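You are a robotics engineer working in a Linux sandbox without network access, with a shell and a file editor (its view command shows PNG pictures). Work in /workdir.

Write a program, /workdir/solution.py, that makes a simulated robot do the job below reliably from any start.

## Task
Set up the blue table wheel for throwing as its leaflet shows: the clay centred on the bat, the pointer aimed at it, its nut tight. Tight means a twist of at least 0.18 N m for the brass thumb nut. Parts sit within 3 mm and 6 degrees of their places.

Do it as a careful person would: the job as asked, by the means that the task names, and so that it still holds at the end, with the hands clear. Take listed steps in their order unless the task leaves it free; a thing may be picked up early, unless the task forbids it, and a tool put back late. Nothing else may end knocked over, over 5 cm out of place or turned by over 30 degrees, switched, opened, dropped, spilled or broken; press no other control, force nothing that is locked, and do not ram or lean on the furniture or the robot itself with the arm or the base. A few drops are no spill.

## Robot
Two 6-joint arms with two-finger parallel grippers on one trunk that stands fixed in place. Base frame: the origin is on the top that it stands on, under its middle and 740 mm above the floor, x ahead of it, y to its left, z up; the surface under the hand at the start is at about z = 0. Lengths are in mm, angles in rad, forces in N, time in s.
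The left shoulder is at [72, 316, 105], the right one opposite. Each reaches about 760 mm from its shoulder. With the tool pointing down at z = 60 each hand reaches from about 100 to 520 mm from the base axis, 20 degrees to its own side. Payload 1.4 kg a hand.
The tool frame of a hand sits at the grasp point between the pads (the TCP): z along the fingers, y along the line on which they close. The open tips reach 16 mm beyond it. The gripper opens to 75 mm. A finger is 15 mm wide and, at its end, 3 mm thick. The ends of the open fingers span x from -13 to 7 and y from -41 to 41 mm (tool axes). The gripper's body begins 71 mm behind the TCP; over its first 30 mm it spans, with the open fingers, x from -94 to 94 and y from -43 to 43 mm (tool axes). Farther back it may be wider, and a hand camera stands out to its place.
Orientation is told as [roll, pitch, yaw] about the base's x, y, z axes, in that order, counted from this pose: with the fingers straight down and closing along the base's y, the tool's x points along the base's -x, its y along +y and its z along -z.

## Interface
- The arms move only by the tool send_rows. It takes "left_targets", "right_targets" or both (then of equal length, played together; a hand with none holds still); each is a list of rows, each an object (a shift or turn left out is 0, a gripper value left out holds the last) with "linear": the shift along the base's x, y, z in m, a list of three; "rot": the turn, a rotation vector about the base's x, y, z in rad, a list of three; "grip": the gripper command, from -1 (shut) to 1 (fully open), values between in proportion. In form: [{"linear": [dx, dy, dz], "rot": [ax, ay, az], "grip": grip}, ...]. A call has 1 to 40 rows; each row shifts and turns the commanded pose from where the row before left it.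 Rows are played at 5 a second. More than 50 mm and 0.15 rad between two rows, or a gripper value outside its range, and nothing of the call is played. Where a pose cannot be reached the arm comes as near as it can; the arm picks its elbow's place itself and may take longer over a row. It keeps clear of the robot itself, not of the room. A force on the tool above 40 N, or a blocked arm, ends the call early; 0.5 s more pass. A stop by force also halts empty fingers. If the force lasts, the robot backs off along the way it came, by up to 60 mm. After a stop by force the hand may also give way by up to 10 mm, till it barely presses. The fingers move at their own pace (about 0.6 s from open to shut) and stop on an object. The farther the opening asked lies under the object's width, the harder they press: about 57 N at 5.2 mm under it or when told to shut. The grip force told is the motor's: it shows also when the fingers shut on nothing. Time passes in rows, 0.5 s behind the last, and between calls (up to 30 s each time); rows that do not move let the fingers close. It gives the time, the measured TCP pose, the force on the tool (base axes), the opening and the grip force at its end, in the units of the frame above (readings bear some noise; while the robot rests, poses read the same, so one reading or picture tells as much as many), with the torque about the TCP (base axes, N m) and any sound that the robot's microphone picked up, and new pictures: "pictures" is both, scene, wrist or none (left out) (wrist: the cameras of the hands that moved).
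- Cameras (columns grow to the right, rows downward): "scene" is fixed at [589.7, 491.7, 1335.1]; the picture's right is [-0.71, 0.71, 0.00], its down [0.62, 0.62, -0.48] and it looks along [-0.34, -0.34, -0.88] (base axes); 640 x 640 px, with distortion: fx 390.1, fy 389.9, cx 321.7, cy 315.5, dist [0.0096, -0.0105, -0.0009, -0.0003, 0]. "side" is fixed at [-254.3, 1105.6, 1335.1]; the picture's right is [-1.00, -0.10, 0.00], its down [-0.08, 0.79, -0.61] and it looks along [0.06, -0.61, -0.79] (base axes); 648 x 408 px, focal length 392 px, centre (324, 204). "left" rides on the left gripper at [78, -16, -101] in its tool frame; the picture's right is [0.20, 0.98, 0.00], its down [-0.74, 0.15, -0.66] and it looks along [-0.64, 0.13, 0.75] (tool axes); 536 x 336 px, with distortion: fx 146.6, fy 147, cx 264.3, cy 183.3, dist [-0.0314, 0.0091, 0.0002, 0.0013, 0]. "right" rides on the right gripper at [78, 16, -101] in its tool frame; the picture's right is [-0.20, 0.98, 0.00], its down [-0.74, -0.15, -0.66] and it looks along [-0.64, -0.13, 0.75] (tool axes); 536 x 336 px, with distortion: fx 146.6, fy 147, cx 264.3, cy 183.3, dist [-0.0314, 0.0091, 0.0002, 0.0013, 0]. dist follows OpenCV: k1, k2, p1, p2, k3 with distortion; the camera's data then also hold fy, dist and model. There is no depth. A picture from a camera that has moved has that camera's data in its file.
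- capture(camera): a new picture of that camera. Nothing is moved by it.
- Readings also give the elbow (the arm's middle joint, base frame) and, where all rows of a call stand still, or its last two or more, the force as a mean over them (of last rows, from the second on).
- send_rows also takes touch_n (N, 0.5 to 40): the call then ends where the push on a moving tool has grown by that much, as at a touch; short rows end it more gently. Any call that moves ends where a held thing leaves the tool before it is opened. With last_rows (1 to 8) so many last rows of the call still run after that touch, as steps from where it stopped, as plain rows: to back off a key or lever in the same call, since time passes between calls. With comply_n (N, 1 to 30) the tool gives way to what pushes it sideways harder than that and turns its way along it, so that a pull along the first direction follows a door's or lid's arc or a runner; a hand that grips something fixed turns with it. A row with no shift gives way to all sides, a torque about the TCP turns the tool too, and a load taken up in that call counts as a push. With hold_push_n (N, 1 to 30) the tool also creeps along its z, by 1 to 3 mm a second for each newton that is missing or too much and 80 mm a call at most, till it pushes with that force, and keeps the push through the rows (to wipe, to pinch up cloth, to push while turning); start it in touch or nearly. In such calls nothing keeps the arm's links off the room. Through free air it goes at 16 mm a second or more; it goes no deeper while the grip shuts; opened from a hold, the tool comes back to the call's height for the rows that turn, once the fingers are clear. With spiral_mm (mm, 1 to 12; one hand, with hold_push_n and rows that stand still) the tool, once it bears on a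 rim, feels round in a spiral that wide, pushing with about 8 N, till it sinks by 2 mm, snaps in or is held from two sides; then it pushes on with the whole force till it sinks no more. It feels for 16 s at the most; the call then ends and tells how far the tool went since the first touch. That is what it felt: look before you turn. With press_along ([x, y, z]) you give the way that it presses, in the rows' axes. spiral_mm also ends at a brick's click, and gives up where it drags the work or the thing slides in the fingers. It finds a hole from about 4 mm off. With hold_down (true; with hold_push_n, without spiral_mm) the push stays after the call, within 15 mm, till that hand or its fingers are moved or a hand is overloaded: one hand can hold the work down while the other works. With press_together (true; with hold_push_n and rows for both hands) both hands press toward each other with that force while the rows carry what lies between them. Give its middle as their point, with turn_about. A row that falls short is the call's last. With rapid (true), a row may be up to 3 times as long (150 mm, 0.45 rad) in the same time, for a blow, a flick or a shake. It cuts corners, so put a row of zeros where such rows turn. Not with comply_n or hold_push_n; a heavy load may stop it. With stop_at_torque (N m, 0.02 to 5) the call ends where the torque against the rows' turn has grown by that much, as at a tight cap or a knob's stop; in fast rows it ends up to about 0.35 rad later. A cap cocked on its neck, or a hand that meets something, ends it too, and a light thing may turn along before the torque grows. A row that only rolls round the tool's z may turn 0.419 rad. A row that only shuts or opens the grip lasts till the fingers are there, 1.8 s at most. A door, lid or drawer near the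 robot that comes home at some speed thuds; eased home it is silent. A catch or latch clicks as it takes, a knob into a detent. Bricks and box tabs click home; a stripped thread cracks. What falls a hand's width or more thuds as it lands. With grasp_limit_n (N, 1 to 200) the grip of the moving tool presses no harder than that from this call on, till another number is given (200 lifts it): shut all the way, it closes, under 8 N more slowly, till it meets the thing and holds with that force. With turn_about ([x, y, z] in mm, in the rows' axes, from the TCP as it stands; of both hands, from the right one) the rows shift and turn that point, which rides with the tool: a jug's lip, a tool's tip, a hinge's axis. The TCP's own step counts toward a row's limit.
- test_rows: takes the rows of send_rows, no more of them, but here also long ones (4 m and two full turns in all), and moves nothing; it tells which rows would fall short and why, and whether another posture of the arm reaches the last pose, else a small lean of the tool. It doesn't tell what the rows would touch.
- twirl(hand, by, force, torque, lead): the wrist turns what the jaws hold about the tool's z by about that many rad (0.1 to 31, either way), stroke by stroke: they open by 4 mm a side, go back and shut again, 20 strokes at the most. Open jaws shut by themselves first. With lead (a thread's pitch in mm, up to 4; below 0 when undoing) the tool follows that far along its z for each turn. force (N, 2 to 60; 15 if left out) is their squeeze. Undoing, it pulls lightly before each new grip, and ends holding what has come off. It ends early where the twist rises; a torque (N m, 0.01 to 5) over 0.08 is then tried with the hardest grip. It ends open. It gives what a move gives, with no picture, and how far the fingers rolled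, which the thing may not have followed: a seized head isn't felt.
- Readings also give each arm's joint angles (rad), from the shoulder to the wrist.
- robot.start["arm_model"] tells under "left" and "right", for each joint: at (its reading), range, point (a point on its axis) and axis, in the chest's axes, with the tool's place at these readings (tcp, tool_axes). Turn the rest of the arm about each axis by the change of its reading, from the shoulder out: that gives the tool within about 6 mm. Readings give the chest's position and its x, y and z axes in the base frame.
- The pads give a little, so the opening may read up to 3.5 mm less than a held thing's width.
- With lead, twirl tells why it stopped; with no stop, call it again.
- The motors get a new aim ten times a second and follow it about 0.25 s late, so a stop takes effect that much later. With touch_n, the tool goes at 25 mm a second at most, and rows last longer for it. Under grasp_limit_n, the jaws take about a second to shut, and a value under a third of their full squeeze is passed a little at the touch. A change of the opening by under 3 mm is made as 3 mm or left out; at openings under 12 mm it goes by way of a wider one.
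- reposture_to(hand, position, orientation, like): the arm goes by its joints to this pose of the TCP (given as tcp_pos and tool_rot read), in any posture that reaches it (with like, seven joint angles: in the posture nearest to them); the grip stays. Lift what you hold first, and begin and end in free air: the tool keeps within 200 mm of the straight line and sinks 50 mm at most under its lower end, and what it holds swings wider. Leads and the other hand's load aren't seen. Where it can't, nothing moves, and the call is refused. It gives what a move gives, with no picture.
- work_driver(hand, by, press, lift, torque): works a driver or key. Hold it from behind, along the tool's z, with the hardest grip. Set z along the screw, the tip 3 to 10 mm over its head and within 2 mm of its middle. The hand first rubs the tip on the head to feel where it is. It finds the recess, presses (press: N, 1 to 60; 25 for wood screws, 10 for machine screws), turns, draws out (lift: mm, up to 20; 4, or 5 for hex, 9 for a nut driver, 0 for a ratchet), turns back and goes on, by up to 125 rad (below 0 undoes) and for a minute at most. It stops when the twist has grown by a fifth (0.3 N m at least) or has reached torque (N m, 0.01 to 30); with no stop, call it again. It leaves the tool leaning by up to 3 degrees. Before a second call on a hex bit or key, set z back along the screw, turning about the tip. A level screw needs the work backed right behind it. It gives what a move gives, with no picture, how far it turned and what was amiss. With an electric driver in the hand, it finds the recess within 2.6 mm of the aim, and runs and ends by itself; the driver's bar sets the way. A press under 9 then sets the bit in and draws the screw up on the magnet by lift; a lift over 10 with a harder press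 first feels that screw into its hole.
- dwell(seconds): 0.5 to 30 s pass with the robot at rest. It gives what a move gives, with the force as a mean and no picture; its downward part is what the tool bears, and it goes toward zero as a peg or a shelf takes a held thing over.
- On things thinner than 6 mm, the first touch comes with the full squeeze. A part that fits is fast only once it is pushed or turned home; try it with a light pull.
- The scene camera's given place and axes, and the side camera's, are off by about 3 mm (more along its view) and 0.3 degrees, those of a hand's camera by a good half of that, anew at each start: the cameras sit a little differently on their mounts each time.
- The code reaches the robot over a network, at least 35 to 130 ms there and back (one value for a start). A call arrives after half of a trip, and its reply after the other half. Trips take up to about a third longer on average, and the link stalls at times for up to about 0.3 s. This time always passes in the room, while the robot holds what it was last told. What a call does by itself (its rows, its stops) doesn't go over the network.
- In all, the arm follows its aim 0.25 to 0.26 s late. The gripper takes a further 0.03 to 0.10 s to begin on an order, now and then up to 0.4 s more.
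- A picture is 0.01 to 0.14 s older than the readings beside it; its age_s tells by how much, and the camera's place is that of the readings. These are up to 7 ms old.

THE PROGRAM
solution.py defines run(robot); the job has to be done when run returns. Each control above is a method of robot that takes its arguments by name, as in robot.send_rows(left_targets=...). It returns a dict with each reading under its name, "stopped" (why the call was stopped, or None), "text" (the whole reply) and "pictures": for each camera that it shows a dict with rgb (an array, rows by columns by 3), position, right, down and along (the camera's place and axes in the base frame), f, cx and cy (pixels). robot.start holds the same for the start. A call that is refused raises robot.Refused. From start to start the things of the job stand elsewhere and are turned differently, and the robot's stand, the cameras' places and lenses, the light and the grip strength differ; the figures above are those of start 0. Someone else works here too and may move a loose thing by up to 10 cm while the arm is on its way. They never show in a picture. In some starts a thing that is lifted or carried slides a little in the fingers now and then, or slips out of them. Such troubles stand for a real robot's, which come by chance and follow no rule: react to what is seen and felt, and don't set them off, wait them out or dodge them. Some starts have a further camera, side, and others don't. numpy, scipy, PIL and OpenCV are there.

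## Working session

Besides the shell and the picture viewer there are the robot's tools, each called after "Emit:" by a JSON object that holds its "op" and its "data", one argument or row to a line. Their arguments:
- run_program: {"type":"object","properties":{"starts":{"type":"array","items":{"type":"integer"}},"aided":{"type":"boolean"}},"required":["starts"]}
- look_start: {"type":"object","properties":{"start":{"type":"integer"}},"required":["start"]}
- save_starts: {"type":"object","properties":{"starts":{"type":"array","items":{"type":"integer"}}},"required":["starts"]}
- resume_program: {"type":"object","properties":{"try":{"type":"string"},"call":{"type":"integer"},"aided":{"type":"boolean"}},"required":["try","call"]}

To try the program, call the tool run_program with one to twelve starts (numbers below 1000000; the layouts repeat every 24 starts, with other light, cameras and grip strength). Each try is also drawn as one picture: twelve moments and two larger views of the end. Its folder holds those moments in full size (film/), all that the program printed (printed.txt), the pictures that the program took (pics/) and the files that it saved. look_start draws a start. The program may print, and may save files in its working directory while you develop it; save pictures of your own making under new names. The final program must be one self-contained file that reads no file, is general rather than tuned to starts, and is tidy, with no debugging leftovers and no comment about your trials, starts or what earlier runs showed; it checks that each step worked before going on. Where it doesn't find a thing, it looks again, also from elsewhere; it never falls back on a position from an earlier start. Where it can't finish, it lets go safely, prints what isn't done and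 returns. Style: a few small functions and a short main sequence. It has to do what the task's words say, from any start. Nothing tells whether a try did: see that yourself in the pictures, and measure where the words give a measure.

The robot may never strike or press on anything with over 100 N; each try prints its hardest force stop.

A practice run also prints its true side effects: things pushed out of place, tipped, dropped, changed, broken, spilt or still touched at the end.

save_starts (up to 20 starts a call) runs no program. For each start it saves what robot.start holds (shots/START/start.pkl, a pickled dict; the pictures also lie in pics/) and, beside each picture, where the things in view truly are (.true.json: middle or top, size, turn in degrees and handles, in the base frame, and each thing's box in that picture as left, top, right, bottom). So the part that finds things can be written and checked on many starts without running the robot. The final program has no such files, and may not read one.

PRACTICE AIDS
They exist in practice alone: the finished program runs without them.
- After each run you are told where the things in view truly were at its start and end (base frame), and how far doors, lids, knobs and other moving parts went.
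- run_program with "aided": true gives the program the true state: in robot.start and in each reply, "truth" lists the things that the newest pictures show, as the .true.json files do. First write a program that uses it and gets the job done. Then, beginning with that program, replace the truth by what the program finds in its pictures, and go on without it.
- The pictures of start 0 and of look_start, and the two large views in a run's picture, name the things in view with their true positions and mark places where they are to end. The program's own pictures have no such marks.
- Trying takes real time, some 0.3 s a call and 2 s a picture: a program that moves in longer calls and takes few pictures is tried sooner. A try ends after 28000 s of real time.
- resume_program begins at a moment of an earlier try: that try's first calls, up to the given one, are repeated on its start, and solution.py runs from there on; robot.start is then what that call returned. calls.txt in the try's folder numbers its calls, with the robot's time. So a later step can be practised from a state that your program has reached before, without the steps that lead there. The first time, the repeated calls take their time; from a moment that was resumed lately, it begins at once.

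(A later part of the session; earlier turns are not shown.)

```bash
cd /workdir; ls; cmp solution.py final_v3.py && echo same; cat src/80_handling.py
```

```text
a0.py
a1.py
a2.py
a3.py
a4.py
b1.py
b2.py
b3.py
b5.py
ba.py
ba0.pkl
ba1.pkl
ba2.pkl
ba2.py
ba3.py
base0.py
build.py
c0.py
c1.py
c2.py
c3.py
cb.pkl
cb.py
cm.py
cm2.py
cv.py
cv2_.py
cv3.py
d1.py
d2.py
d3.py
d4.py
devhook.py
devlib.py
df.py
dv.py
e1.py
e2.py
e3.py
e4.py
ed.py
f1.py
f2.py
f3.py
fb.py
ff.py
fin.py
fin2.py
fin3.py
fin4.py
final_v1.py
final_v2.py
final_v3.py
fz.py
g1.py
g2.py
g3.py
g4.py
ga.py
gb.py
h0.py
h1.py
h1a.out
h2.py
h3.py
h4.py
h5.py
h6.py
ha_a.out
ha_b.out
hb.py
hb_a.out
hb_b.out
hc.py
hd_045_start107.pkl
hd_046_start112.pkl
hs.py
k0.py
kfit.py
kin.py
lf.py
lf2.py
lg.sh
lg2.sh
lg3.sh
lg4.sh
lg5.sh
lg6.sh
lg7.sh
m1.py
m1a.out
m2.py
m205.out
m3.py
m4.py
m5.py
mL.pkl
m_035_start111.pkl
m_035_start77.pkl
m_035_start90.pkl
m_035_start92.pkl
m_035_start96.pkl
m_035_start97.pkl
mem.py
mem2.py
models0.py
mont.py
notes.sh
o1.out
o1_old.out
o2.out
o2_old.out
o3.py
ortho.py
ovm.py
p1.py
p2.py
p3.py
p4.py
pics
q1.py
r1.py
r10.out
r10.py
r11.py
r2.py
r3.py
r4.py
r5.py
r6.py
r6a.out
r6b.out
r7.py
r8.pkl
r8.py
r9.py
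rp.py
runs
s1.out
s1.py
s2.py
s3.py
s3_0.pkl
s3_1.pkl
s4.py
s5.py
s5_0.pkl
s5_1.pkl
s6.py
s7.py
shots
sl.py
solution.py
src
src_v1
src_v10
src_v11
src_v12
src_v13
src_v14
src_v2
src_v3
src_v4
src_v5
src_v6
src_v7
src_v8
src_v9
st1.py
st2.py
st2a.out
st2b.out
st3.py
st3a.out
st3b.out
start0
survey.py
t1.py
t2.py
t3.py
t4.py
t5.py
t6.py
t7.out
t7.py
t7a.out
t7b.out
t8.out
t8.py
t8a.out
t9.py
t_app.py
tb.py
tb2.py
tbl.py
tc.pkl
tc.py
tc2.py
v
x1.py
x10.py
x11.py
x12.py
x13.py
x14.py
x15.py
x16.py
x17.py
x2.py
x3.py
x4.py
x5.py
x6.py
x7.py
x8.py
x9.py
xdrop.py
zb.py
zm.py
same
# ------------------------------------------------------------------- handling

HOME = 2.3    # a part that is this near the bottom of its seat is in
RUN_OUT = 22  # room for the post to slide down in the fingers on its way
SEATED = np.array([0.7, 0.7, 0.3, 0.02, 0.02, 0.03])
# How far short of its seat and aside a part lands, try by try. As it presses, the soft wrist slides it ahead.
LANDINGS = [(0, 0), (0, 0), (2.7, 0), (2.7, -1), (0, 0), (3.5, 1.2), (3.5, -2), (0, 0), (2, 0), (2.7, 2.2)]
# Where the hands look from: the side, the arm's heading in degrees and how far it leans out.
OVERVIEWS = [[('left', 30, 0), ('left', 0, 0.5), ('left', -5, 0), ('left', -50, 0),
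              ('right', 45, 0), ('right', 25, -0.55), ('right', 10, 0.1)],
             [('right', -10, -0.3), ('right', 25, 0.5), ('right', 70, 0.1),
              ('left', -70, 0.3), ('left', -28, 0), ('left', 0, -0.55), ('left', 30, 0.5), ('left', 50, 0)]]


def grasped(hold, part):
    """The pads have centred the part and lined it up with themselves."""
    arm = hold.arm
    part.attach(arm)
    part.T = part.T @ hold.grasp.askew @ inv(hold.grasp.tool)
    part.loosen([0.3, 2, 0.3, 0.1, 0.01, 0.05], arm.pose)
    part.settle(arm.pose @ inv(hold.grasp.tool), [9, 0.3, 9, 0.015, 1, 0.015], arm.pose, arm)
    arm.hold, arm.payload = hold, (place(part.local, part.shape.middle), KINDS[part.name].mass)


def may_slide(hold, part, sink=1.5, turn=0.005):
    """A held part may sink in the fingers and droop round the line between them."""
    pads = place(part.pose, hold.grasp.point)
    lever = norm((part.middle - pads)[:2])
    part.loosen([0.1, 0.1, sink, 0.002, 0.002, 0.002], pose(pads))
    part.loosen([0, 0, 0, 0, turn + lever / 1500, 0], pose(pads - hold.arm.pose[:3, 3]) @ hold.arm.pose)


def park(arm):
    T = arm.lookout(-25 * arm.chain.sign)[6]
    if norm(offset(arm.pose, T)[:3]) > 30:
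        arm.travel(T)


def overview(cell, places):
    """Pictures of the whole top from above."""
    views = []
    for side, azimuth, out in places:
        arm = cell.arms[side == 'right']
        if arm.other.q[0] > 0.3 or arm.other.q[1] > 0.3:
            park(arm.other)
        with contextlib.suppress(Failed):
            arm.travel(arm.lookout(azimuth, out)[6], 75)
        views.append(arm.snapshot())
    return views


def survey(cell):
    """Looks over the whole top, and once more from other places if a part is still missing."""
    for places in OVERVIEWS:
        cell.seek(overview(cell, places))
        if not cell.missing:
            return
    raise Failed('not found: ' + ', '.join(part.name for part in cell.missing))


def visit(cell, arms, points, distances, worth, obstacles=()):
    """Takes a hand to where its camera sees these points well; gives the arm, or None if there is no such place."""
    solids, ways = cell.solids() + list(obstacles), []
    for arm, distance, heading, tilt in itertools.product(arms, distances, turns(24), (5, 25, 40, 55, 70, 85)):
        T = tool(points.mean(0), heading, tilt * DEG) @ pose((-40, 0, -distance))
        ease, eye = arm.ease(T, 75, solids), (T @ arm.camera.local)[:3, 3]
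        if ease > 0.2:
            seen = unhidden(eye, points, [thing for thing in cell.things if not thing.held]).mean()
            ways.append((min(ease, 0.7) + 2 * seen - distance / 300 + worth(eye), arm, T))
    for _, arm, T in sorted(ways, key=lambda way: -way[0])[:12:3]:
        with contextlib.suppress(Failed):
            if not arm.other.held:
                park(arm.other)
            arm.travel(T, 75)
            log('   watch', arm.side, round(_, 2), show(T))
            return arm


def ring(point, radius):
    return point + rod(radius, 0, 0, sides=8)


def second_eye(arm, point, tools):
    """One camera tells distance poorly, so the free hand comes to look from the side, clear of the arm at these poses."""
    taken = [arm.bulk(arm.chain.frames(arm.chain.joints(T)[0])) for T in tools]
    sight = unit((point - (tools[0] @ arm.camera.local)[:3, 3]) * [1, 1, 0])
    watcher = visit(arm.cell, [arm.other], ring(point, 8), (100, 140, 190),
                    lambda eye: -abs(unit((point - eye) * [1, 1, 0]) @ sight), taken)
    if watcher:
        watcher.look(*arm.cell.named('wheel'))
    return watcher


def loose_round(cell, point):
    return [thing for thing in cell.things if thing.name not in ('', 'wheel') and not thing.parent
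            and norm(thing.middle - point) < 100 + thing.shape.radius]


def look_round(cell, part, point, radius, distance, views, count):
    """Adds pictures of a place where the part may be, each taken from another side."""
    points = ring(point, radius)
    points[:, 2] = cell.ground(points).clip(0, 130) + 8
    for _ in range(count):
        sights = [unit(view.camera.pose[:3, 3] - points.mean(0)) for view in views]
        arm = visit(cell, cell.arms, points, [distance], lambda eye: min(
            [3 * norm(unit(eye - points.mean(0)) - sight) for sight in sights] + [2]) + unit(eye - points.mean(0))[2])
        if arm:
            views.append(arm.snapshot(*loose_round(cell, point)))
            focus(views[-1], part)


def weigh(part, views, T, sigma, parent):
    """Puts the part at T and corrects it by the pictures; gives how much of its edges is found, and how much is in sight."""
    part.put(T, 1e-3 * np.ones(6), parent)
    part.loosen(sigma, pose(part.middle))
    for view in views[::-1]:
        view.observe(part, not parent)
    matches = [view.match(part, False) for view in views]
    return sum(match.support for match in matches), sum(match.support / (match.fit + 0.01) + 1 for match in matches)


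def suspects(cell, part, views, point, reach, seats):
    """Where the part may be: how much likelier that is than a leaning pose, then the pose, its sigma and its parent."""
    for base, seat in seats:
        if norm((place(base.pose @ seat, part.shape.middle) - point)[:2]) < 2.5 * reach:
            yield 0.15, (seat, SEATED, base)
    for T, lie in itertools.islice(cell.hunt(part, lies_of(part.name), views, point, reach), 6):
        yield 0.06 + 0.02 * (lie is UPRIGHT), (cell.levelled(part, T, lie), [3, 3, 0.4, 0.004, 0.004, 0.1], None)
        yield 0.0, (T, [3, 3, 3, 0.06, 0.06, 0.1], None)


def best_pose(cell, part, views, point, reach, seats):
    """Puts the part at the pose about a point that the pictures bear out best; gives the share of its edges that fits."""
    belief, best = cell.belief, (0, 0, None)
    mean, cov = belief.mean, belief.cov
    for bonus, where in list(suspects(cell, part, views, point, reach, seats)):
        belief.mean, belief.cov = mean.copy(), cov.copy()
        found, shown = weigh(part, views, *where)
        log('      try', bonus, show(part.pose), round(found), round(found / shown, 2), cell.bears(part, part.pose, 5))
        twin = any(norm(other.middle - part.middle) < 9 for other in cell.named(part.name))
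        unmistakable = part.shape.large and found > 0.72 * shown
        if not twin and (unmistakable or cell.bears(part, part.pose, 5)):
            best = max(best, (found + (bonus - SEEN) * shown, found / shown, where), key=lambda b: b[0])
    belief.mean, belief.cov = mean, cov
    if best[2]:
        weigh(part, views, *best[2])
    return best[1]


def likely_places(cell, part, last):
    """Where the thing was last, then where its colour shows, then farther off; each with how widely to search."""
    yield from [(last, 50), (last, 110)]
    for places in OVERVIEWS * (part.name in LOOKS):
        yield from [(place(T, part.shape.middle) * [1, 1, 0], 25) for T, _ in guesses(overview(cell, places), part.name)]
    yield from [(last + 180 * way, 90) for way in (Y, -Y, -X, X)]


def find_again(cell, part, seats=()):
    """Looks for a thing that is not where it was, and makes sure of it from near."""
    away = [thing for thing in cell.things if part in (thing, thing.parent)]
    cell.things[:] = [thing for thing in cell.things if thing not in away]
    last = part.middle * [1, 1, 0]
    for thing in loose_round(cell, last):
        thing.loosen([3, 3, 0, 0, 0, 0.04], thing.pose)
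    for point, reach in likely_places(cell, part, last):
        views, before = [], (cell.belief.mean.copy(), cell.belief.cov.copy())
        look_round(cell, part, point, reach, 100 + 1.5 * reach, views, 3)
        if views and best_pose(cell, part, views, point, reach, seats) > SEEN:
            point = part.middle * [1, 1, 0]
            look_round(cell, part, point, part.shape.radius / 2, 50 + part.shape.radius, views, 2)
            if best_pose(cell, part, views, point, round(6 + part.shape.radius / 7), seats) > FOUND + part.shape.radius / 1000:
                cell.things += away
                part.faint = norm(point - last) < 8
                return
        cell.belief.mean, cell.belief.cov = before
    raise Failed(f'the {part.name} is lost')


def release(hold, part):
    hold.arm.payload = NO_LOAD
    hold.arm.grip(hold.opening)
    hold.arm.move(backed_off(hold.arm.pose, part.name), pace=10)


def close_in(hold, part, share):
    """Takes the open fingers down to the part, but for a share of the way."""
    arm = hold.arm
    for _ in range(2):
        T = part.pose @ hold.grasp.askew
        goal = between(T, approach(T, hold.grasp, part.name), share)
        arm.reach(goal, 1.5 if share else 0.7, pace=6, touch_n=10)
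        if norm(offset(arm.pose, goal)[:3]) < 4:
            return
    arm.balked.append(T)
    release(hold, part)
    raise Lost(part, 'cannot be reached so')


def take(hold, part):
    """Picks the part up and draws it clear of where it lay."""
    arm, kind = hold.arm, KINDS[part.name]
    rack = [part.parent] if part.parent in arm.cell.named('rack') else []
    park(arm.other)
    arm.travel(approach(part.pose @ hold.grasp.askew, hold.grasp, part.name), hold.opening)
    part.loosen(TURNED * (3 if part.shape.large else not rack), pose(part.pose[:3, 3]))
    for share in (1, 0.55, 0):
        fits = arm.look(*rack, part)
        if share and max(fits[body] + 0.2 * body.faint for body in (*rack, part)) < THERE:
            raise Lost((*rack, part)[0], 'is not where it was')
        close_in(hold, part, share)
    arm.look(part)
    arm.grip(0, grasp_limit_n=kind.force)
    if abs(arm.opening - hold.grasp.width) > 6 or arm.opening < 2:
        release(hold, part)
        raise Lost(part, 'was missed by the fingers')
    grasped(hold, part)
    clear = part.middle[2] + kind.sink + 8
    arm.move(lifted(arm.pose, kind.sink + 6), pace=6)
    for _ in range(4):
        arm.move(lifted(arm.pose, 15))
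        may_slide(hold, part)
        arm.look(part)
        if part.middle[2] > clear:
            break


class Placing:
    """A held part on its way to a seat on a base or on the top, with one of the turns that look the same."""

    def __init__(self, hold, part, base, seat, turn):
        self.hold, self.arm, self.part, self.base = hold, hold.arm, part, base
        self.seat, self.turned = seat, seat @ spin(turn)
        self.rim, self.watcher, self.lead = KINDS[part.name].sink if base else 0, None, np.zeros(3)

    def over(self, height):
        return lifted(self.base.pose @ self.turned if self.base else self.turned, height)

    @property
    def miss(self):
        return offset(self.over(0), self.part.pose)

    def tool(self, height):
        return pose(self.lead) @ self.over(height) @ inv(self.part.local)

    def look(self):
        both = self.part, *[self.base] * bool(self.base)
        fit = self.arm.look(*both)[self.part]
        return max(fit, self.watcher.look(*both[::-1])[self.part] - 0.1) if self.watcher else fit

    def bumped(self, turn):
        """Looks after a touch, which may rock a loose base and turn a round part in the fingers."""
        if self.base and self.base.parent:
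            self.base.loosen([0.2, 0.2, 0, 0.02, 0.02, 0.01], self.base.pose)
        if self.part.held and KINDS[self.part.name].symmetry > 4:
            may_slide(self.hold, self.part, 0.2, turn)
        return self.look()

    def arrive(self):
        self.arm.travel(self.tool(self.rim + 16 + RUN_OUT * (self.part.name == 'post')))
        may_slide(self.hold, self.part)
        if self.base and self.part.name in ('ball', 'post', 'pointer', 'nut'):
            self.watch()

    def watch(self):
        self.watcher = second_eye(self.arm, self.over(self.rim + 3)[:3, 3], [self.tool(0), self.tool(self.rim + 16)])

    def hover(self):
        for height in (10, 4):
            self.look()
            if self.arm.posture(self.tool(self.rim))[1] < -0.03:
                raise Failed(f'the {self.part.name} has turned too far in the fingers')
            self.arm.reach(self.tool(self.rim + height), 0.2 + height / 8, pace=5, touch_n=15)
        if self.bumped(0) < THERE and self.rim and self.part.shape.radius > 60:
            raise Failed(f'the {self.part.name} has shifted in the fingers')

    def touch_down(self, depth=4, force=5):
        self.arm.move(self.tool(-depth), pace=2, touch_n=force)
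        self.bumped(0.02)
        log('   left', self.miss[:3])

    def feel(self):
        self.arm.send([self.arm.reading] * 3, hold_push_n=8, spiral_mm=3, press_along=[0, 0, -1])
        self.bumped(0.06)
        log('   left after spiral', self.miss[:3])

    def is_under(self, height, within=5):
        return self.miss[2] < height and norm(self.miss[:2]) < within

    def lower(self):
        """Goes down from touch to touch and feels round where the part bears on a ledge; tells whether it got in."""
        ledge, deep = self.rim, max(HOME, 0.4 * self.rim)
        for force in (5, 7, 9, 11):
            self.touch_down(force=force + 2 * self.lead.any())
            if not self.is_under(max(ledge - 1.5, deep)) and self.is_under(np.inf, 2) and not self.lead.any():
                self.feel()
            self.lead = np.zeros(3)
            if self.is_under(HOME) or not self.is_under(ledge - 1.5):
                break
            ledge = self.miss[2]
            self.arm.move(self.tool(ledge + 1))
        return self.is_under(deep, max(5, deep))

    def insert(self):
        ahead = unit((self.arm.pose[:3, 3] - self.arm.frames[3][:3, 3]) * [1, 1, 0])
        for attempt, (short, aside) in enumerate(LANDINGS[2:] if self.part.name == 'post' else LANDINGS[:-2]):
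            if attempt and not self.watcher:
                self.watch()
            self.lead = aside * np.cross(Z, ahead) - short * ahead
            self.hover()
            if self.lower():
                return
            self.arm.move(lifted(self.arm.pose, self.rim + 12 - self.miss[2]), pace=4)
            if attempt % 2:
                self.part.loosen(*self.part.slack)
                self.part.loosen(TURNED, self.part.pose)
            self.bumped(0.01)
        raise Failed(f'the {self.part.name} does not go into its place')

    def true_up(self):
        """Turns a base that was pushed round within its play back, by the part that sits on it."""
        base = self.base
        turn = offset(base.parent.pose @ base.T @ self.turned, self.part.pose)[5]
        log('   TRUE', turn / DEG)
        if abs(turn) > 1.4 * DEG:
            self.arm.swing(base.pose[:3, 3], -1.2 * np.clip(turn, -0.05, 0.05), touch_n=10)
            base.put(base.T, SEATED / 2, base.parent)
            self.look()

    def stand(self):
        for _ in range(3):
            self.hover()
            self.touch_down(0.5, 3)
            if not self.base or norm(self.miss[:2]) < 0.9:
                break
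            self.lead = self.lead - self.miss[:3] * [0.7, 0.7, 0]

    def let_go(self):
        part, fall = self.part, max(self.miss[2] - HOME, 0)
        log('   SEAT', self.miss * [1, 1, 1, 57, 57, 57])
        part.attach(self.base)
        release(self.hold, part)
        part.put(self.seat, SEATED + ([0, 0, fall / 2, 0, 0, 0] if self.rim else [0.8, 0.8, 0.2, 0, 0, 0]), self.base)
        fit = self.bumped(0)
        log('   FREE', offset(self.over(0) @ inv(self.turned) @ self.seat, part.pose) * [1, 1, 1, 57, 57, 57])
        if fit < (FOUND if self.base else SEEN):
            raise Lost(part, 'is not where it was put')


def carry(planner, hold, base, seats):
    """Brings the held part to over the seat at which the arm is most at ease, as it holds the part or else as it meant to."""
    def ease(way):
        tools = [way.over(drop_at(way.seat)) @ T for T in (inv(way.part.local), hold.grasp.tool)]
        return max(planner.ease(hold, tools[0], way.rim), 0), planner.ease(hold, tools[1], way.rim)
    placing = max([Placing(hold, planner.part, base, seat, turn) for seat in seats for turn in turns(planner.kind.symmetry)], key=ease)
    placing.arrive()
    return placing


def set_down(planner, hold, spots):
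    placing = carry(planner, hold, None, spots)
    placing.stand()
    hold.arm.move(lifted(hold.arm.pose, 1))
    placing.let_go()


def nudge(planner):
    """Pushes a part that no hand can take where it lies toward more room."""
    part, (merit, arm, tips, shift) = planner.part, max(planner.nudges(), key=lambda way: way[0], default=[0] * 4)
    if merit > 0:
        log('NOTE nudge', arm.side, round(merit, 2), shift)
        park(arm.other)
        arm.travel(lifted(part.pose @ tips, 35), 0)
        for height in (20, 0):
            arm.look(part)
            arm.reach(lifted(part.pose @ tips, height), 1.2, pace=4, touch_n=6)
        arm.move(pose(shift) @ arm.pose, pace=4, touch_n=8)
        part.put(pose(0.7 * shift) @ part.pose, SURPRISE)
        arm.move(lifted(arm.pose, 35))


def fetch(cell, part, base, seat):
    """Brings a part to just over its seat, if need be by way of a free spot."""
    for _ in range(5):
        planner = Planner(cell, part)
        _, hold, spot = planner.plan(part.pose, like(base.pose @ seat, part.name))
        if hold is None:
            if not part.parent:
                nudge(planner)
            break
        log('PLAN', part.name, hold.arm.side, round(_, 2), spot is not None, show(hold.grasp.tool))
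        take(hold, part)
        if spot is None:
            return carry(planner, hold, base, [seat])
        set_down(planner, hold, [spot])
        if part.name == 'ball' and hold.grasp.lie is not UPRIGHT:
            raise Lost(part, 'may have rolled')
    raise Failed(f'neither hand can take the {part.name} to its place')


def put_away(arm):
    """Puts down what the hand holds, at a free spot if it can."""
    for part in arm.held:
        planner, hold = Planner(arm.cell, part), arm.hold._replace(grasp=arm.hold.grasp._replace(tool=inv(part.local)))
        spots = [spot for spot in planner.spots(*planner.kind.waits) if planner.bring([hold], spot)]
        with contextlib.suppress(Failed):
            set_down(planner, hold, spots or list(planner.spots(hold.grasp.lie)) or [part.pose])
    for part in arm.held:
        local = part.local
        part.attach(None)
        arm.move(lifted(arm.pose, -part.pose[2, 3]), pace=4, touch_n=5)
        part.put(arm.pose @ local, SURPRISE)
        release(arm.hold, part)


def sits(part, base, seat, within):
    """Whether the part is on its seat; one that fell into it rides on the base from then on."""
    seat = min(like(seat, part.name), key=lambda T: apart(base.pose @ T, part.pose))
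    miss = offset(base.pose @ seat, part.pose)
    proud = place(part.pose, part.shape.points)[:, 2].max() - place(base.pose @ seat, part.shape.points)[:, 2].max()
    if norm(miss[:2]) > within or miss[2] > 3 or proud > 5 or norm(miss[3:]) > 0.2:
        log('NOTE off its seat' if norm(miss[:3]) < 30 else '   away', miss * [1, 1, 1, 57, 57, 57], round(proud, 1))
        return False
    if part.parent is not base:
        part.put(seat, SEATED, base)
    return True


def install(cell, part, base, seat):
    """Puts a part on its seat and sees that it sits there."""
    seats = [(base, seat)] + [(part.parent, part.T)] * bool(part.parent)
    for attempt in range(12):
        try:
            placing = fetch(cell, part, base, seat)
            if placing.rim:
                placing.insert()
            else:
                placing.stand()
            if part.name == 'bat':
                placing.true_up()
            placing.let_go()
        except Lost as lost:
            log('NOTE', lost)
            if part.held:
                hold = part.parent.hold
                part.attach(None)
                release(hold, part)
            find_again(cell, lost.thing, seats * (lost.thing is part))
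        except Failed as trouble:
            log('NOTE', trouble)
            for arm in cell.arms:
                put_away(arm)
            find_again(cell, *((part.parent,) if part.parent in cell.named('rack') else (part, seats)))
        if sits(part, base, seat, 5 if KINDS[part.name].sink else 1.3 + attempt / 10):
            return
    raise Failed(f'the {part.name} does not stay in its place')
```

```bash
cd /workdir; cat src/40_belief.py src/90_main.py; cat notes.sh; cat ed.py
```

```text
# ----------------------------------------------------------------- the filter

SURPRISE = np.array([2, 2, 2, 0.01, 0.01, 0.01])
SLIDE = np.array([2, 0.1, 2, 0.005, 0.1, 0.005])
TURNED = np.array([0, 0, 0, 0, 0, 0.08])


class Belief:
    """Small corrections to all poses and to both arms' models, with their covariance."""

    def __init__(self):
        self.mean, self.cov = np.zeros(0), np.zeros((0, 0))

    def add(self, sigma):
        n = len(self.mean)
        self.mean, self.cov = np.pad(self.mean, (0, len(sigma))), np.pad(self.cov, (0, len(sigma)))
        index = np.arange(n, n + len(sigma))
        self.fade(index, 0, sigma)
        return index

    def fade(self, index, keep, sigma):
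        """Keeps this share of what is known about some corrections."""
        self.mean[index] *= keep
        self.cov[index] *= np.reshape(keep, (-1, 1))
        self.cov[:, index] *= keep
        self.cov[index, index] += (1 - np.square(keep)) * np.square(sigma)

    def learn(self, H, error, sigma):
        """Takes in that H times the change of the corrections is the error, give or take sigma."""
        gain = self.cov @ H.T @ inv(H @ self.cov @ H.T + np.diag(np.square(sigma)))
        self.mean = self.mean + gain @ error
        self.cov = self.cov - gain @ H @ self.cov


class Body:
    """Something with a pose, on the table or riding on a parent."""

    def __init__(self, belief, T, sigma=(), parent=None, shape=None, name=''):
        self.belief, self.T, self.parent, self.shape, self.name = belief, T, parent, shape, name
        self.index, self.faint = belief.add(sigma), False

    @property
    def local(self):
        return self.T @ step(self.belief.mean[self.index]) if len(self.index) else self.T

    @property
    def pose(self):
        return self.parent.pose @ self.local if self.parent else self.local

    @property
    def middle(self):
        return place(self.pose, self.shape.middle)

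    @property
    def held(self):
        return isinstance(self.parent, Arm)

    def jacobian(self):
        J = self.parent.jacobian() if self.parent else np.zeros((6, len(self.belief.mean)))
        if len(self.index):
            J[:, self.index] += adjoint(self.pose)
        return J

    def motion_against(self, other):
        """How the corrections move this body against another, in this body's axes."""
        return adjoint(inv(self.pose)) @ (self.jacobian() - (other.jacobian() if other else 0))

    def put(self, T, sigma, parent=None):
        """Forgets the old pose for a new one, given against the parent."""
        self.T, self.parent = T, parent
        self.belief.fade(self.index, 0, sigma)

    def attach(self, parent):
        """From now on the body rides on the parent, where it is."""
        belief, F = self.belief, np.eye(len(self.belief.mean))
        F[self.index] = self.motion_against(parent)
        self.T, self.parent = (inv(parent.pose) if parent else np.eye(4)) @ self.pose, parent
        belief.mean[self.index] = 0
        belief.cov = F @ belief.cov @ F.T

    @property
    def slack(self):
        """How far the body may have moved unnoticed, and the frame in whose axes that is told."""
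        return (SLIDE, self.parent.pose @ pose(8 * Z)) if self.held else (SURPRISE, self.pose)

    def spread(self, sigma, frame):
        A = adjoint(inv(self.pose) @ frame)
        return A * np.square(sigma) @ A.T

    def loosen(self, sigma, frame):
        """The body may have moved by about sigma in the frame's axes."""
        self.belief.cov[np.ix_(self.index, self.index)] += self.spread(sigma, frame)

    def settle(self, T, sigma, frame, other=None):
        """The body is known to lie at T against the other, give or take sigma in the frame's axes."""
        H = adjoint(inv(frame) @ self.pose) @ self.motion_against(other)
        self.belief.learn(H, offset(np.eye(4), inv(frame) @ T @ inv(self.pose) @ frame), sigma)


# --------------------------------------------------------------------- the job

def clay_seat(bat, wheel):
    """The bat has some play on its pins: halfway between its middle and the wheel's axis."""
    return pose(place(inv(bat.pose) @ wheel.pose, bat.pose[2, 3] * Z) * [0.5, 0.5, 0] + 9 * Z)


def check_clay(cell, ball, bat, seat, within):
    """Looks at the clay with both hands, and centres it again if it is off."""
    for leeway in (0, 0.3):
        ball.put(seat, [2, 2, 0.2, 0.005, 0.005, 0.01], bat)
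        fits = [arm.look(bat, ball)[ball] for arm in cell.arms
                if visit(cell, [arm], ring(ball.middle, 35), (70, 100), lambda eye: unit(eye - ball.middle)[2])]
        log('   CLAY', fits, offset(bat.pose @ seat, ball.pose)[:3], ball.middle - bat.parent.parent.pose[:3, 3])
        if fits and max(fits) < THERE:
            find_again(cell, ball, [(bat, seat)])
        if sits(ball, bat, seat, within + leeway):
            return
        install(cell, ball, bat, seat)


def leaflet(cell):
    """The steps in their order, each with its name."""
    (wheel,), (head,), (bat,), (ball,), (post,), (pointer,), (nut,) = map(
        cell.named, ('wheel', 'head', 'bat', 'ball', 'post', 'pointer', 'nut'))
    pans, pins = sorted(cell.named('pan'), key=lambda pan: pan.pose[1, 3]), cell.named('pin')
    aimed = lifted(SOCKET, DECK + 110.3) @ spin(np.pi / 2)
    return {
        'first pan half': lambda: install(cell, pans[0], wheel, lifted(spin(np.pi / 2), DECK)),
        'second pan half': lambda: install(cell, pans[1], wheel, lifted(spin(-np.pi / 2), DECK)),
        'head': lambda: install(cell, head, wheel, pose(94.3 * Z)),
        'first pin': lambda: install(cell, pins[0], head, pose((0, 58.1, 20))),
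        'second pin': lambda: install(cell, pins[1], head, pose((0, -58.1, 20))),
        'bat': lambda: install(cell, bat, head, pose(20 * Z)),
        'clay': lambda: install(cell, ball, bat, clay_seat(bat, wheel)),
        'centring the clay': lambda: check_clay(cell, ball, bat, clay_seat(bat, wheel), 1.2),
        'post': lambda: install(cell, post, wheel, lifted(SOCKET, DECK)),
        'pointer': lambda: install(cell, pointer, post, inv(post.T) @ aimed),
        'nut': lambda: install(cell, nut, post, NUT_START),
        'screwing the nut down': lambda: fasten(cell, nut, post),
        'setting the pointer straight': lambda: Gauge(cell, pointer, aimed).square(),
        'tightening the nut': lambda: fasten(cell, nut, post),
        'checking the clay': lambda: check_clay(cell, ball, bat, clay_seat(bat, wheel), 1.9),
        'aiming the pointer': lambda: Gauge(cell, pointer, aimed).aim(),
    }


def wake(cell):
    """Lifts the hands straight up from between the things that they start over."""
    for arm in cell.arms:
        out = unit((arm.pose[:3, 3] - arm.chain.links[0]) * [1, 1, 0])
        arm.move(shifted(arm.pose, np.r_[(230 - arm.pose[2, 3]) * Z + 10 * out, 0.45 * np.cross(out, Z)]), pace=12)


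def stand_back(cell):
    """Puts down what is still held and takes both hands clear."""
    for arm in sorted(cell.arms, key=lambda arm: (bool(arm.held), -arm.pose[2, 3])):
        with contextlib.suppress(Failed, cell.robot.Refused):
            put_away(arm)
            arm.grip(arm.opening + 6)
            park(arm)


def run(robot):
    cell, steps = Cell(robot), {'all of it': None}
    try:
        wake(cell)
        survey(cell)
        steps = leaflet(cell)
        for name in list(steps):
            log('STEP', name)
            steps[name]()
            del steps[name]
    except (Failed, robot.Refused) as trouble:
        log('FAILED', trouble)
        print(f'Stopped: {trouble}. Not done: {", ".join(steps)}.')
    stand_back(cell)
#!/bin/bash
for d in runs/$1*; do echo "${d#runs/} $(grep -E '^(NOTE|FAILED)' $d/log.txt | sed -E 's/^NOTE (the )?//; s/ out of the fingers//; s/ +/ /g' | cut -c1-60 | tr '\n' ';')"; done; date
def sub(f,*pairs):
    import glob
    f=glob.glob(f"/workdir/src/{f}*")[0] if f[0].isdigit() else f
    s=open(f).read()
    for a,b in pairs:
        assert s.count(a)==1,(f,a,s.count(a)); s=s.replace(a,b)
    open(f,"w").write(s)
def cut(f,a,b,new):
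    import glob
    f=glob.glob(f"/workdir/src/{f}*")[0] if f[0].isdigit() else f
    s=open(f).read(); i=s.index(a); j=s.index(b,i+1) if b else len(s)
    open(f,"w").write(s[:i]+new+s[j:])
```

```bash
cd /workdir; ls runs | tail -20; ls runs/071*4802*; sed -n 172,192p runs/071*4802*/calls.txt | cut -c1-220; grep -h -E "TRUE" runs/0{65,66,70,72}*/log.txt | awk '{printf "%s ", $2}'; echo; cat devhook.py
```

```text
070_start1220
070_start1221
070_start1223
070_start1234
071_start4800
071_start4801
071_start4802
071_start4803
071_start4804
071_start4805
071_start4806
071_start4807
071_start4808
071_start4809
071_start4810
071_start4811
072_start4802
072_start4808
073_start4808
074_start4808
calls.txt
film.png
printed.txt
solution.py
172 309.7 s send_rows
173 310.4 s send_rows
174 311.6 s send_rows
175 312.3 s send_rows
176 313.1 s send_rows
177 314.4 s send_rows
178 315.2 s send_rows
179 315.9 s send_rows
180 316.7 s send_rows
181 318.7 s send_rows
182 319.4 s send_rows
183 337.1 s send_rows
184 337.9 s send_rows
185 339.1 s send_rows
186 340.5 s send_rows
187 341.3 s send_rows
188 348.9 s send_rows
189 349.6 s send_rows
190 350.7 s send_rows
191 351.4 s send_rows
192 353.2 s send_rows
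-1.792843387211355 0.30289042840668445 0.23932543332674147 0.3345317156385583 0.7481878340147555 -0.8424906644776048 -0.9128488789648761 -0.043286884957143446 -0.1156731323665158 0.837041714016803 -0.9450619277987139 1.8922790675290777 0.6666786980541085 -0.4276175881252905 0.5588757053889906 0.42867558162771663 0.45011587069418507 -0.9494233583429378 0.18576669686395098 -1.414448410200901 0.007107649145380909 -2.1565657120967896 0.17744443111213926 -0.23286775309781615 1.6219074787582828 1.6975917047623679 0.08402327609031912 -0.4785499206105312 0.16139559599201947 -0.33332064634416797 0.6137974008372941 -1.3615760755325756 -0.3550659292957192 2.3454284858272176 -0.1363252194710123 -0.2244574053870199 
exec(open('/workdir/devlib.py').read())
LOGF=open('log.txt','w',buffering=1); REC=[]; os.makedirs('ov',exist_ok=True)
def log(*a): print(*a,file=LOGF)
START=int(os.getcwd().split('start')[-1].split('_')[0]) if 'start' in os.getcwd() else -1
_call=Arm.call
def call(self,control,**o):
    before=self.reading; r=_call(self,control,**o); k=len(REC)
    pics={s:{**p,'rgb':cv2.imencode('.png',p['rgb'])[1]} for s,p in (r.get('pictures') or {}).items() if s in('left','right')}
    REC.append((control,o,{**r,'pictures':pics})); h=self.side
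    if 'pictures' not in o:
        rows=o.get(h+'_targets',[]); want=sum((np.array(x['linear'])*1000 for x in rows),np.zeros(3))
        extra=[x for x in r['text'].split('\n') if x and not x.startswith(('left_','right_','time:','chest','head pan','stops so far')) and 'allow a turn' not in x]
        log(f"{k} t{r['time']} {h[0]} n{len(rows)}",{a:b for a,b in o.items() if 'targets' not in a} or '','at',self.pose[:3,3].round(1),'want',want.round(1),'lag',(self.reading[:3,3]-before[:3,3]-want).round(1),'F',self.force,'M',r[h+'_wrist_torque'],'w',self.opening,r[h+'_finger_force'],r['stopped'] or '',extra or '')
    return r
Arm.call=call
_look=Arm.look; _match=View.match; SNAP={}; MAH={}
def match(self,body,thorough):
    m=_match(self,body,thorough); A=body.motion_against(self.camera); C=A@body.belief.cov@A.T
    g=m.pull+m.information@m.move; MAH[body]=np.sqrt(max(0,g@np.linalg.pinv(m.information+m.information@C@m.information,1e-12)@g)); return m
View.match=match
def look(self,*wanted,view=None):
    view=view or self.view(); k=len(REC)-1; SNAP[k]=snapshot(self,wanted); before=self.pose; was={b:b.local for b in self.cell.things}; fit=_look(self,*wanted,view=view)
    def mv(b):
        d=offset(was[b],b.local); return f'({d[:3].round(1)}{norm(d[3:])/DEG:.1f})' if norm(d[:3])>.8 or norm(d[3:])>.02 else ''
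    log(f'   look{k} {self.side[0]}',(offset(before,self.pose)*[1,1,1,57.3,57.3,57.3]).round(1),' '.join(f"{b.name[:4].upper() if b in wanted else b.name[:4]}{'*' if b.parent is self else ''}:{f:.2f}{f'!{MAH[b]:.0f}' if MAH[b]>4.5 and f>SEEN else ''}{mv(b)}" for b,f in fit.items() if f>0 or b in wanted))
    truth_log(self,wanted)
    cv2.imwrite(f'ov/{k:03d}.jpg',overlay(view,[b for b in fit if fit[b]>0],2,fit),[1,88]); return fit
Arm.look=look
def truth_log(arm,wanted):
    tr=REC[-1][2].get('truth'); W=arm.cell.named('wheel')
    if not tr or not W or not wanted: return
    e=[f'{b.name} {truth_error(b,W[0],tr,START)}' for b in wanted if b.name in CENTRE]
    log('      ERR',*e)
def dump(): pickle.dump((REC,SNAP),open('rec.pkl','wb'))
_init=Cell.__init__
def init(self,robot):
    _init(self,robot); REC.append(('start',{},{**robot.start,'pictures':{s:{**p,'rgb':cv2.imencode('.png',p['rgb'])[1]} for s,p in robot.start['pictures'].items() if s in('left','right')}}))
Cell.__init__=init
go=run
def run(robot):
    try: go(robot)
    except Failed as e: log('FAILED',e); print('FAILED',e)
    finally: dump()
def resumed(robot,run,k):
    cell,arm,view,wanted=restore(run,k); cell.robot=robot; cell.missing=[]; del REC[1:]
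    for a in cell.arms: a.read(robot.start)
    _look(arm,*wanted,view=view); return cell,arm
_find=find_again; _best=best_pose
def best_pose(cell,part,views,point,reach,seats):
    t=time.time(); f=_best(cell,part,views,point,reach,seats); log('   HUNT',part.name,len(views),point.round(),reach,'->',round(f,2),show(part.pose),f'{time.time()-t:.0f}s'); truth_log(cell.arms[0],[part])
    for v in views[-3:]: cv2.imwrite(f'ov/h{len(REC):03d}_{views.index(v)}.jpg',overlay(v,[part],2),[1,88])
    return f
def find_again(cell,part,seats=()):
    _find(cell,part,seats); log('   FOUND',part.name,show(part.pose)); truth_log(cell.arms[0],[part])
def rehold(arm):
    part=arm.held[0]; g=min(KINDS[part.name].grasps,key=lambda g:apart(g.tool,inv(part.local)))
    arm.hold=Hold(1,arm,g,g.width+2*KINDS[part.name].gap); return arm.hold,part
```

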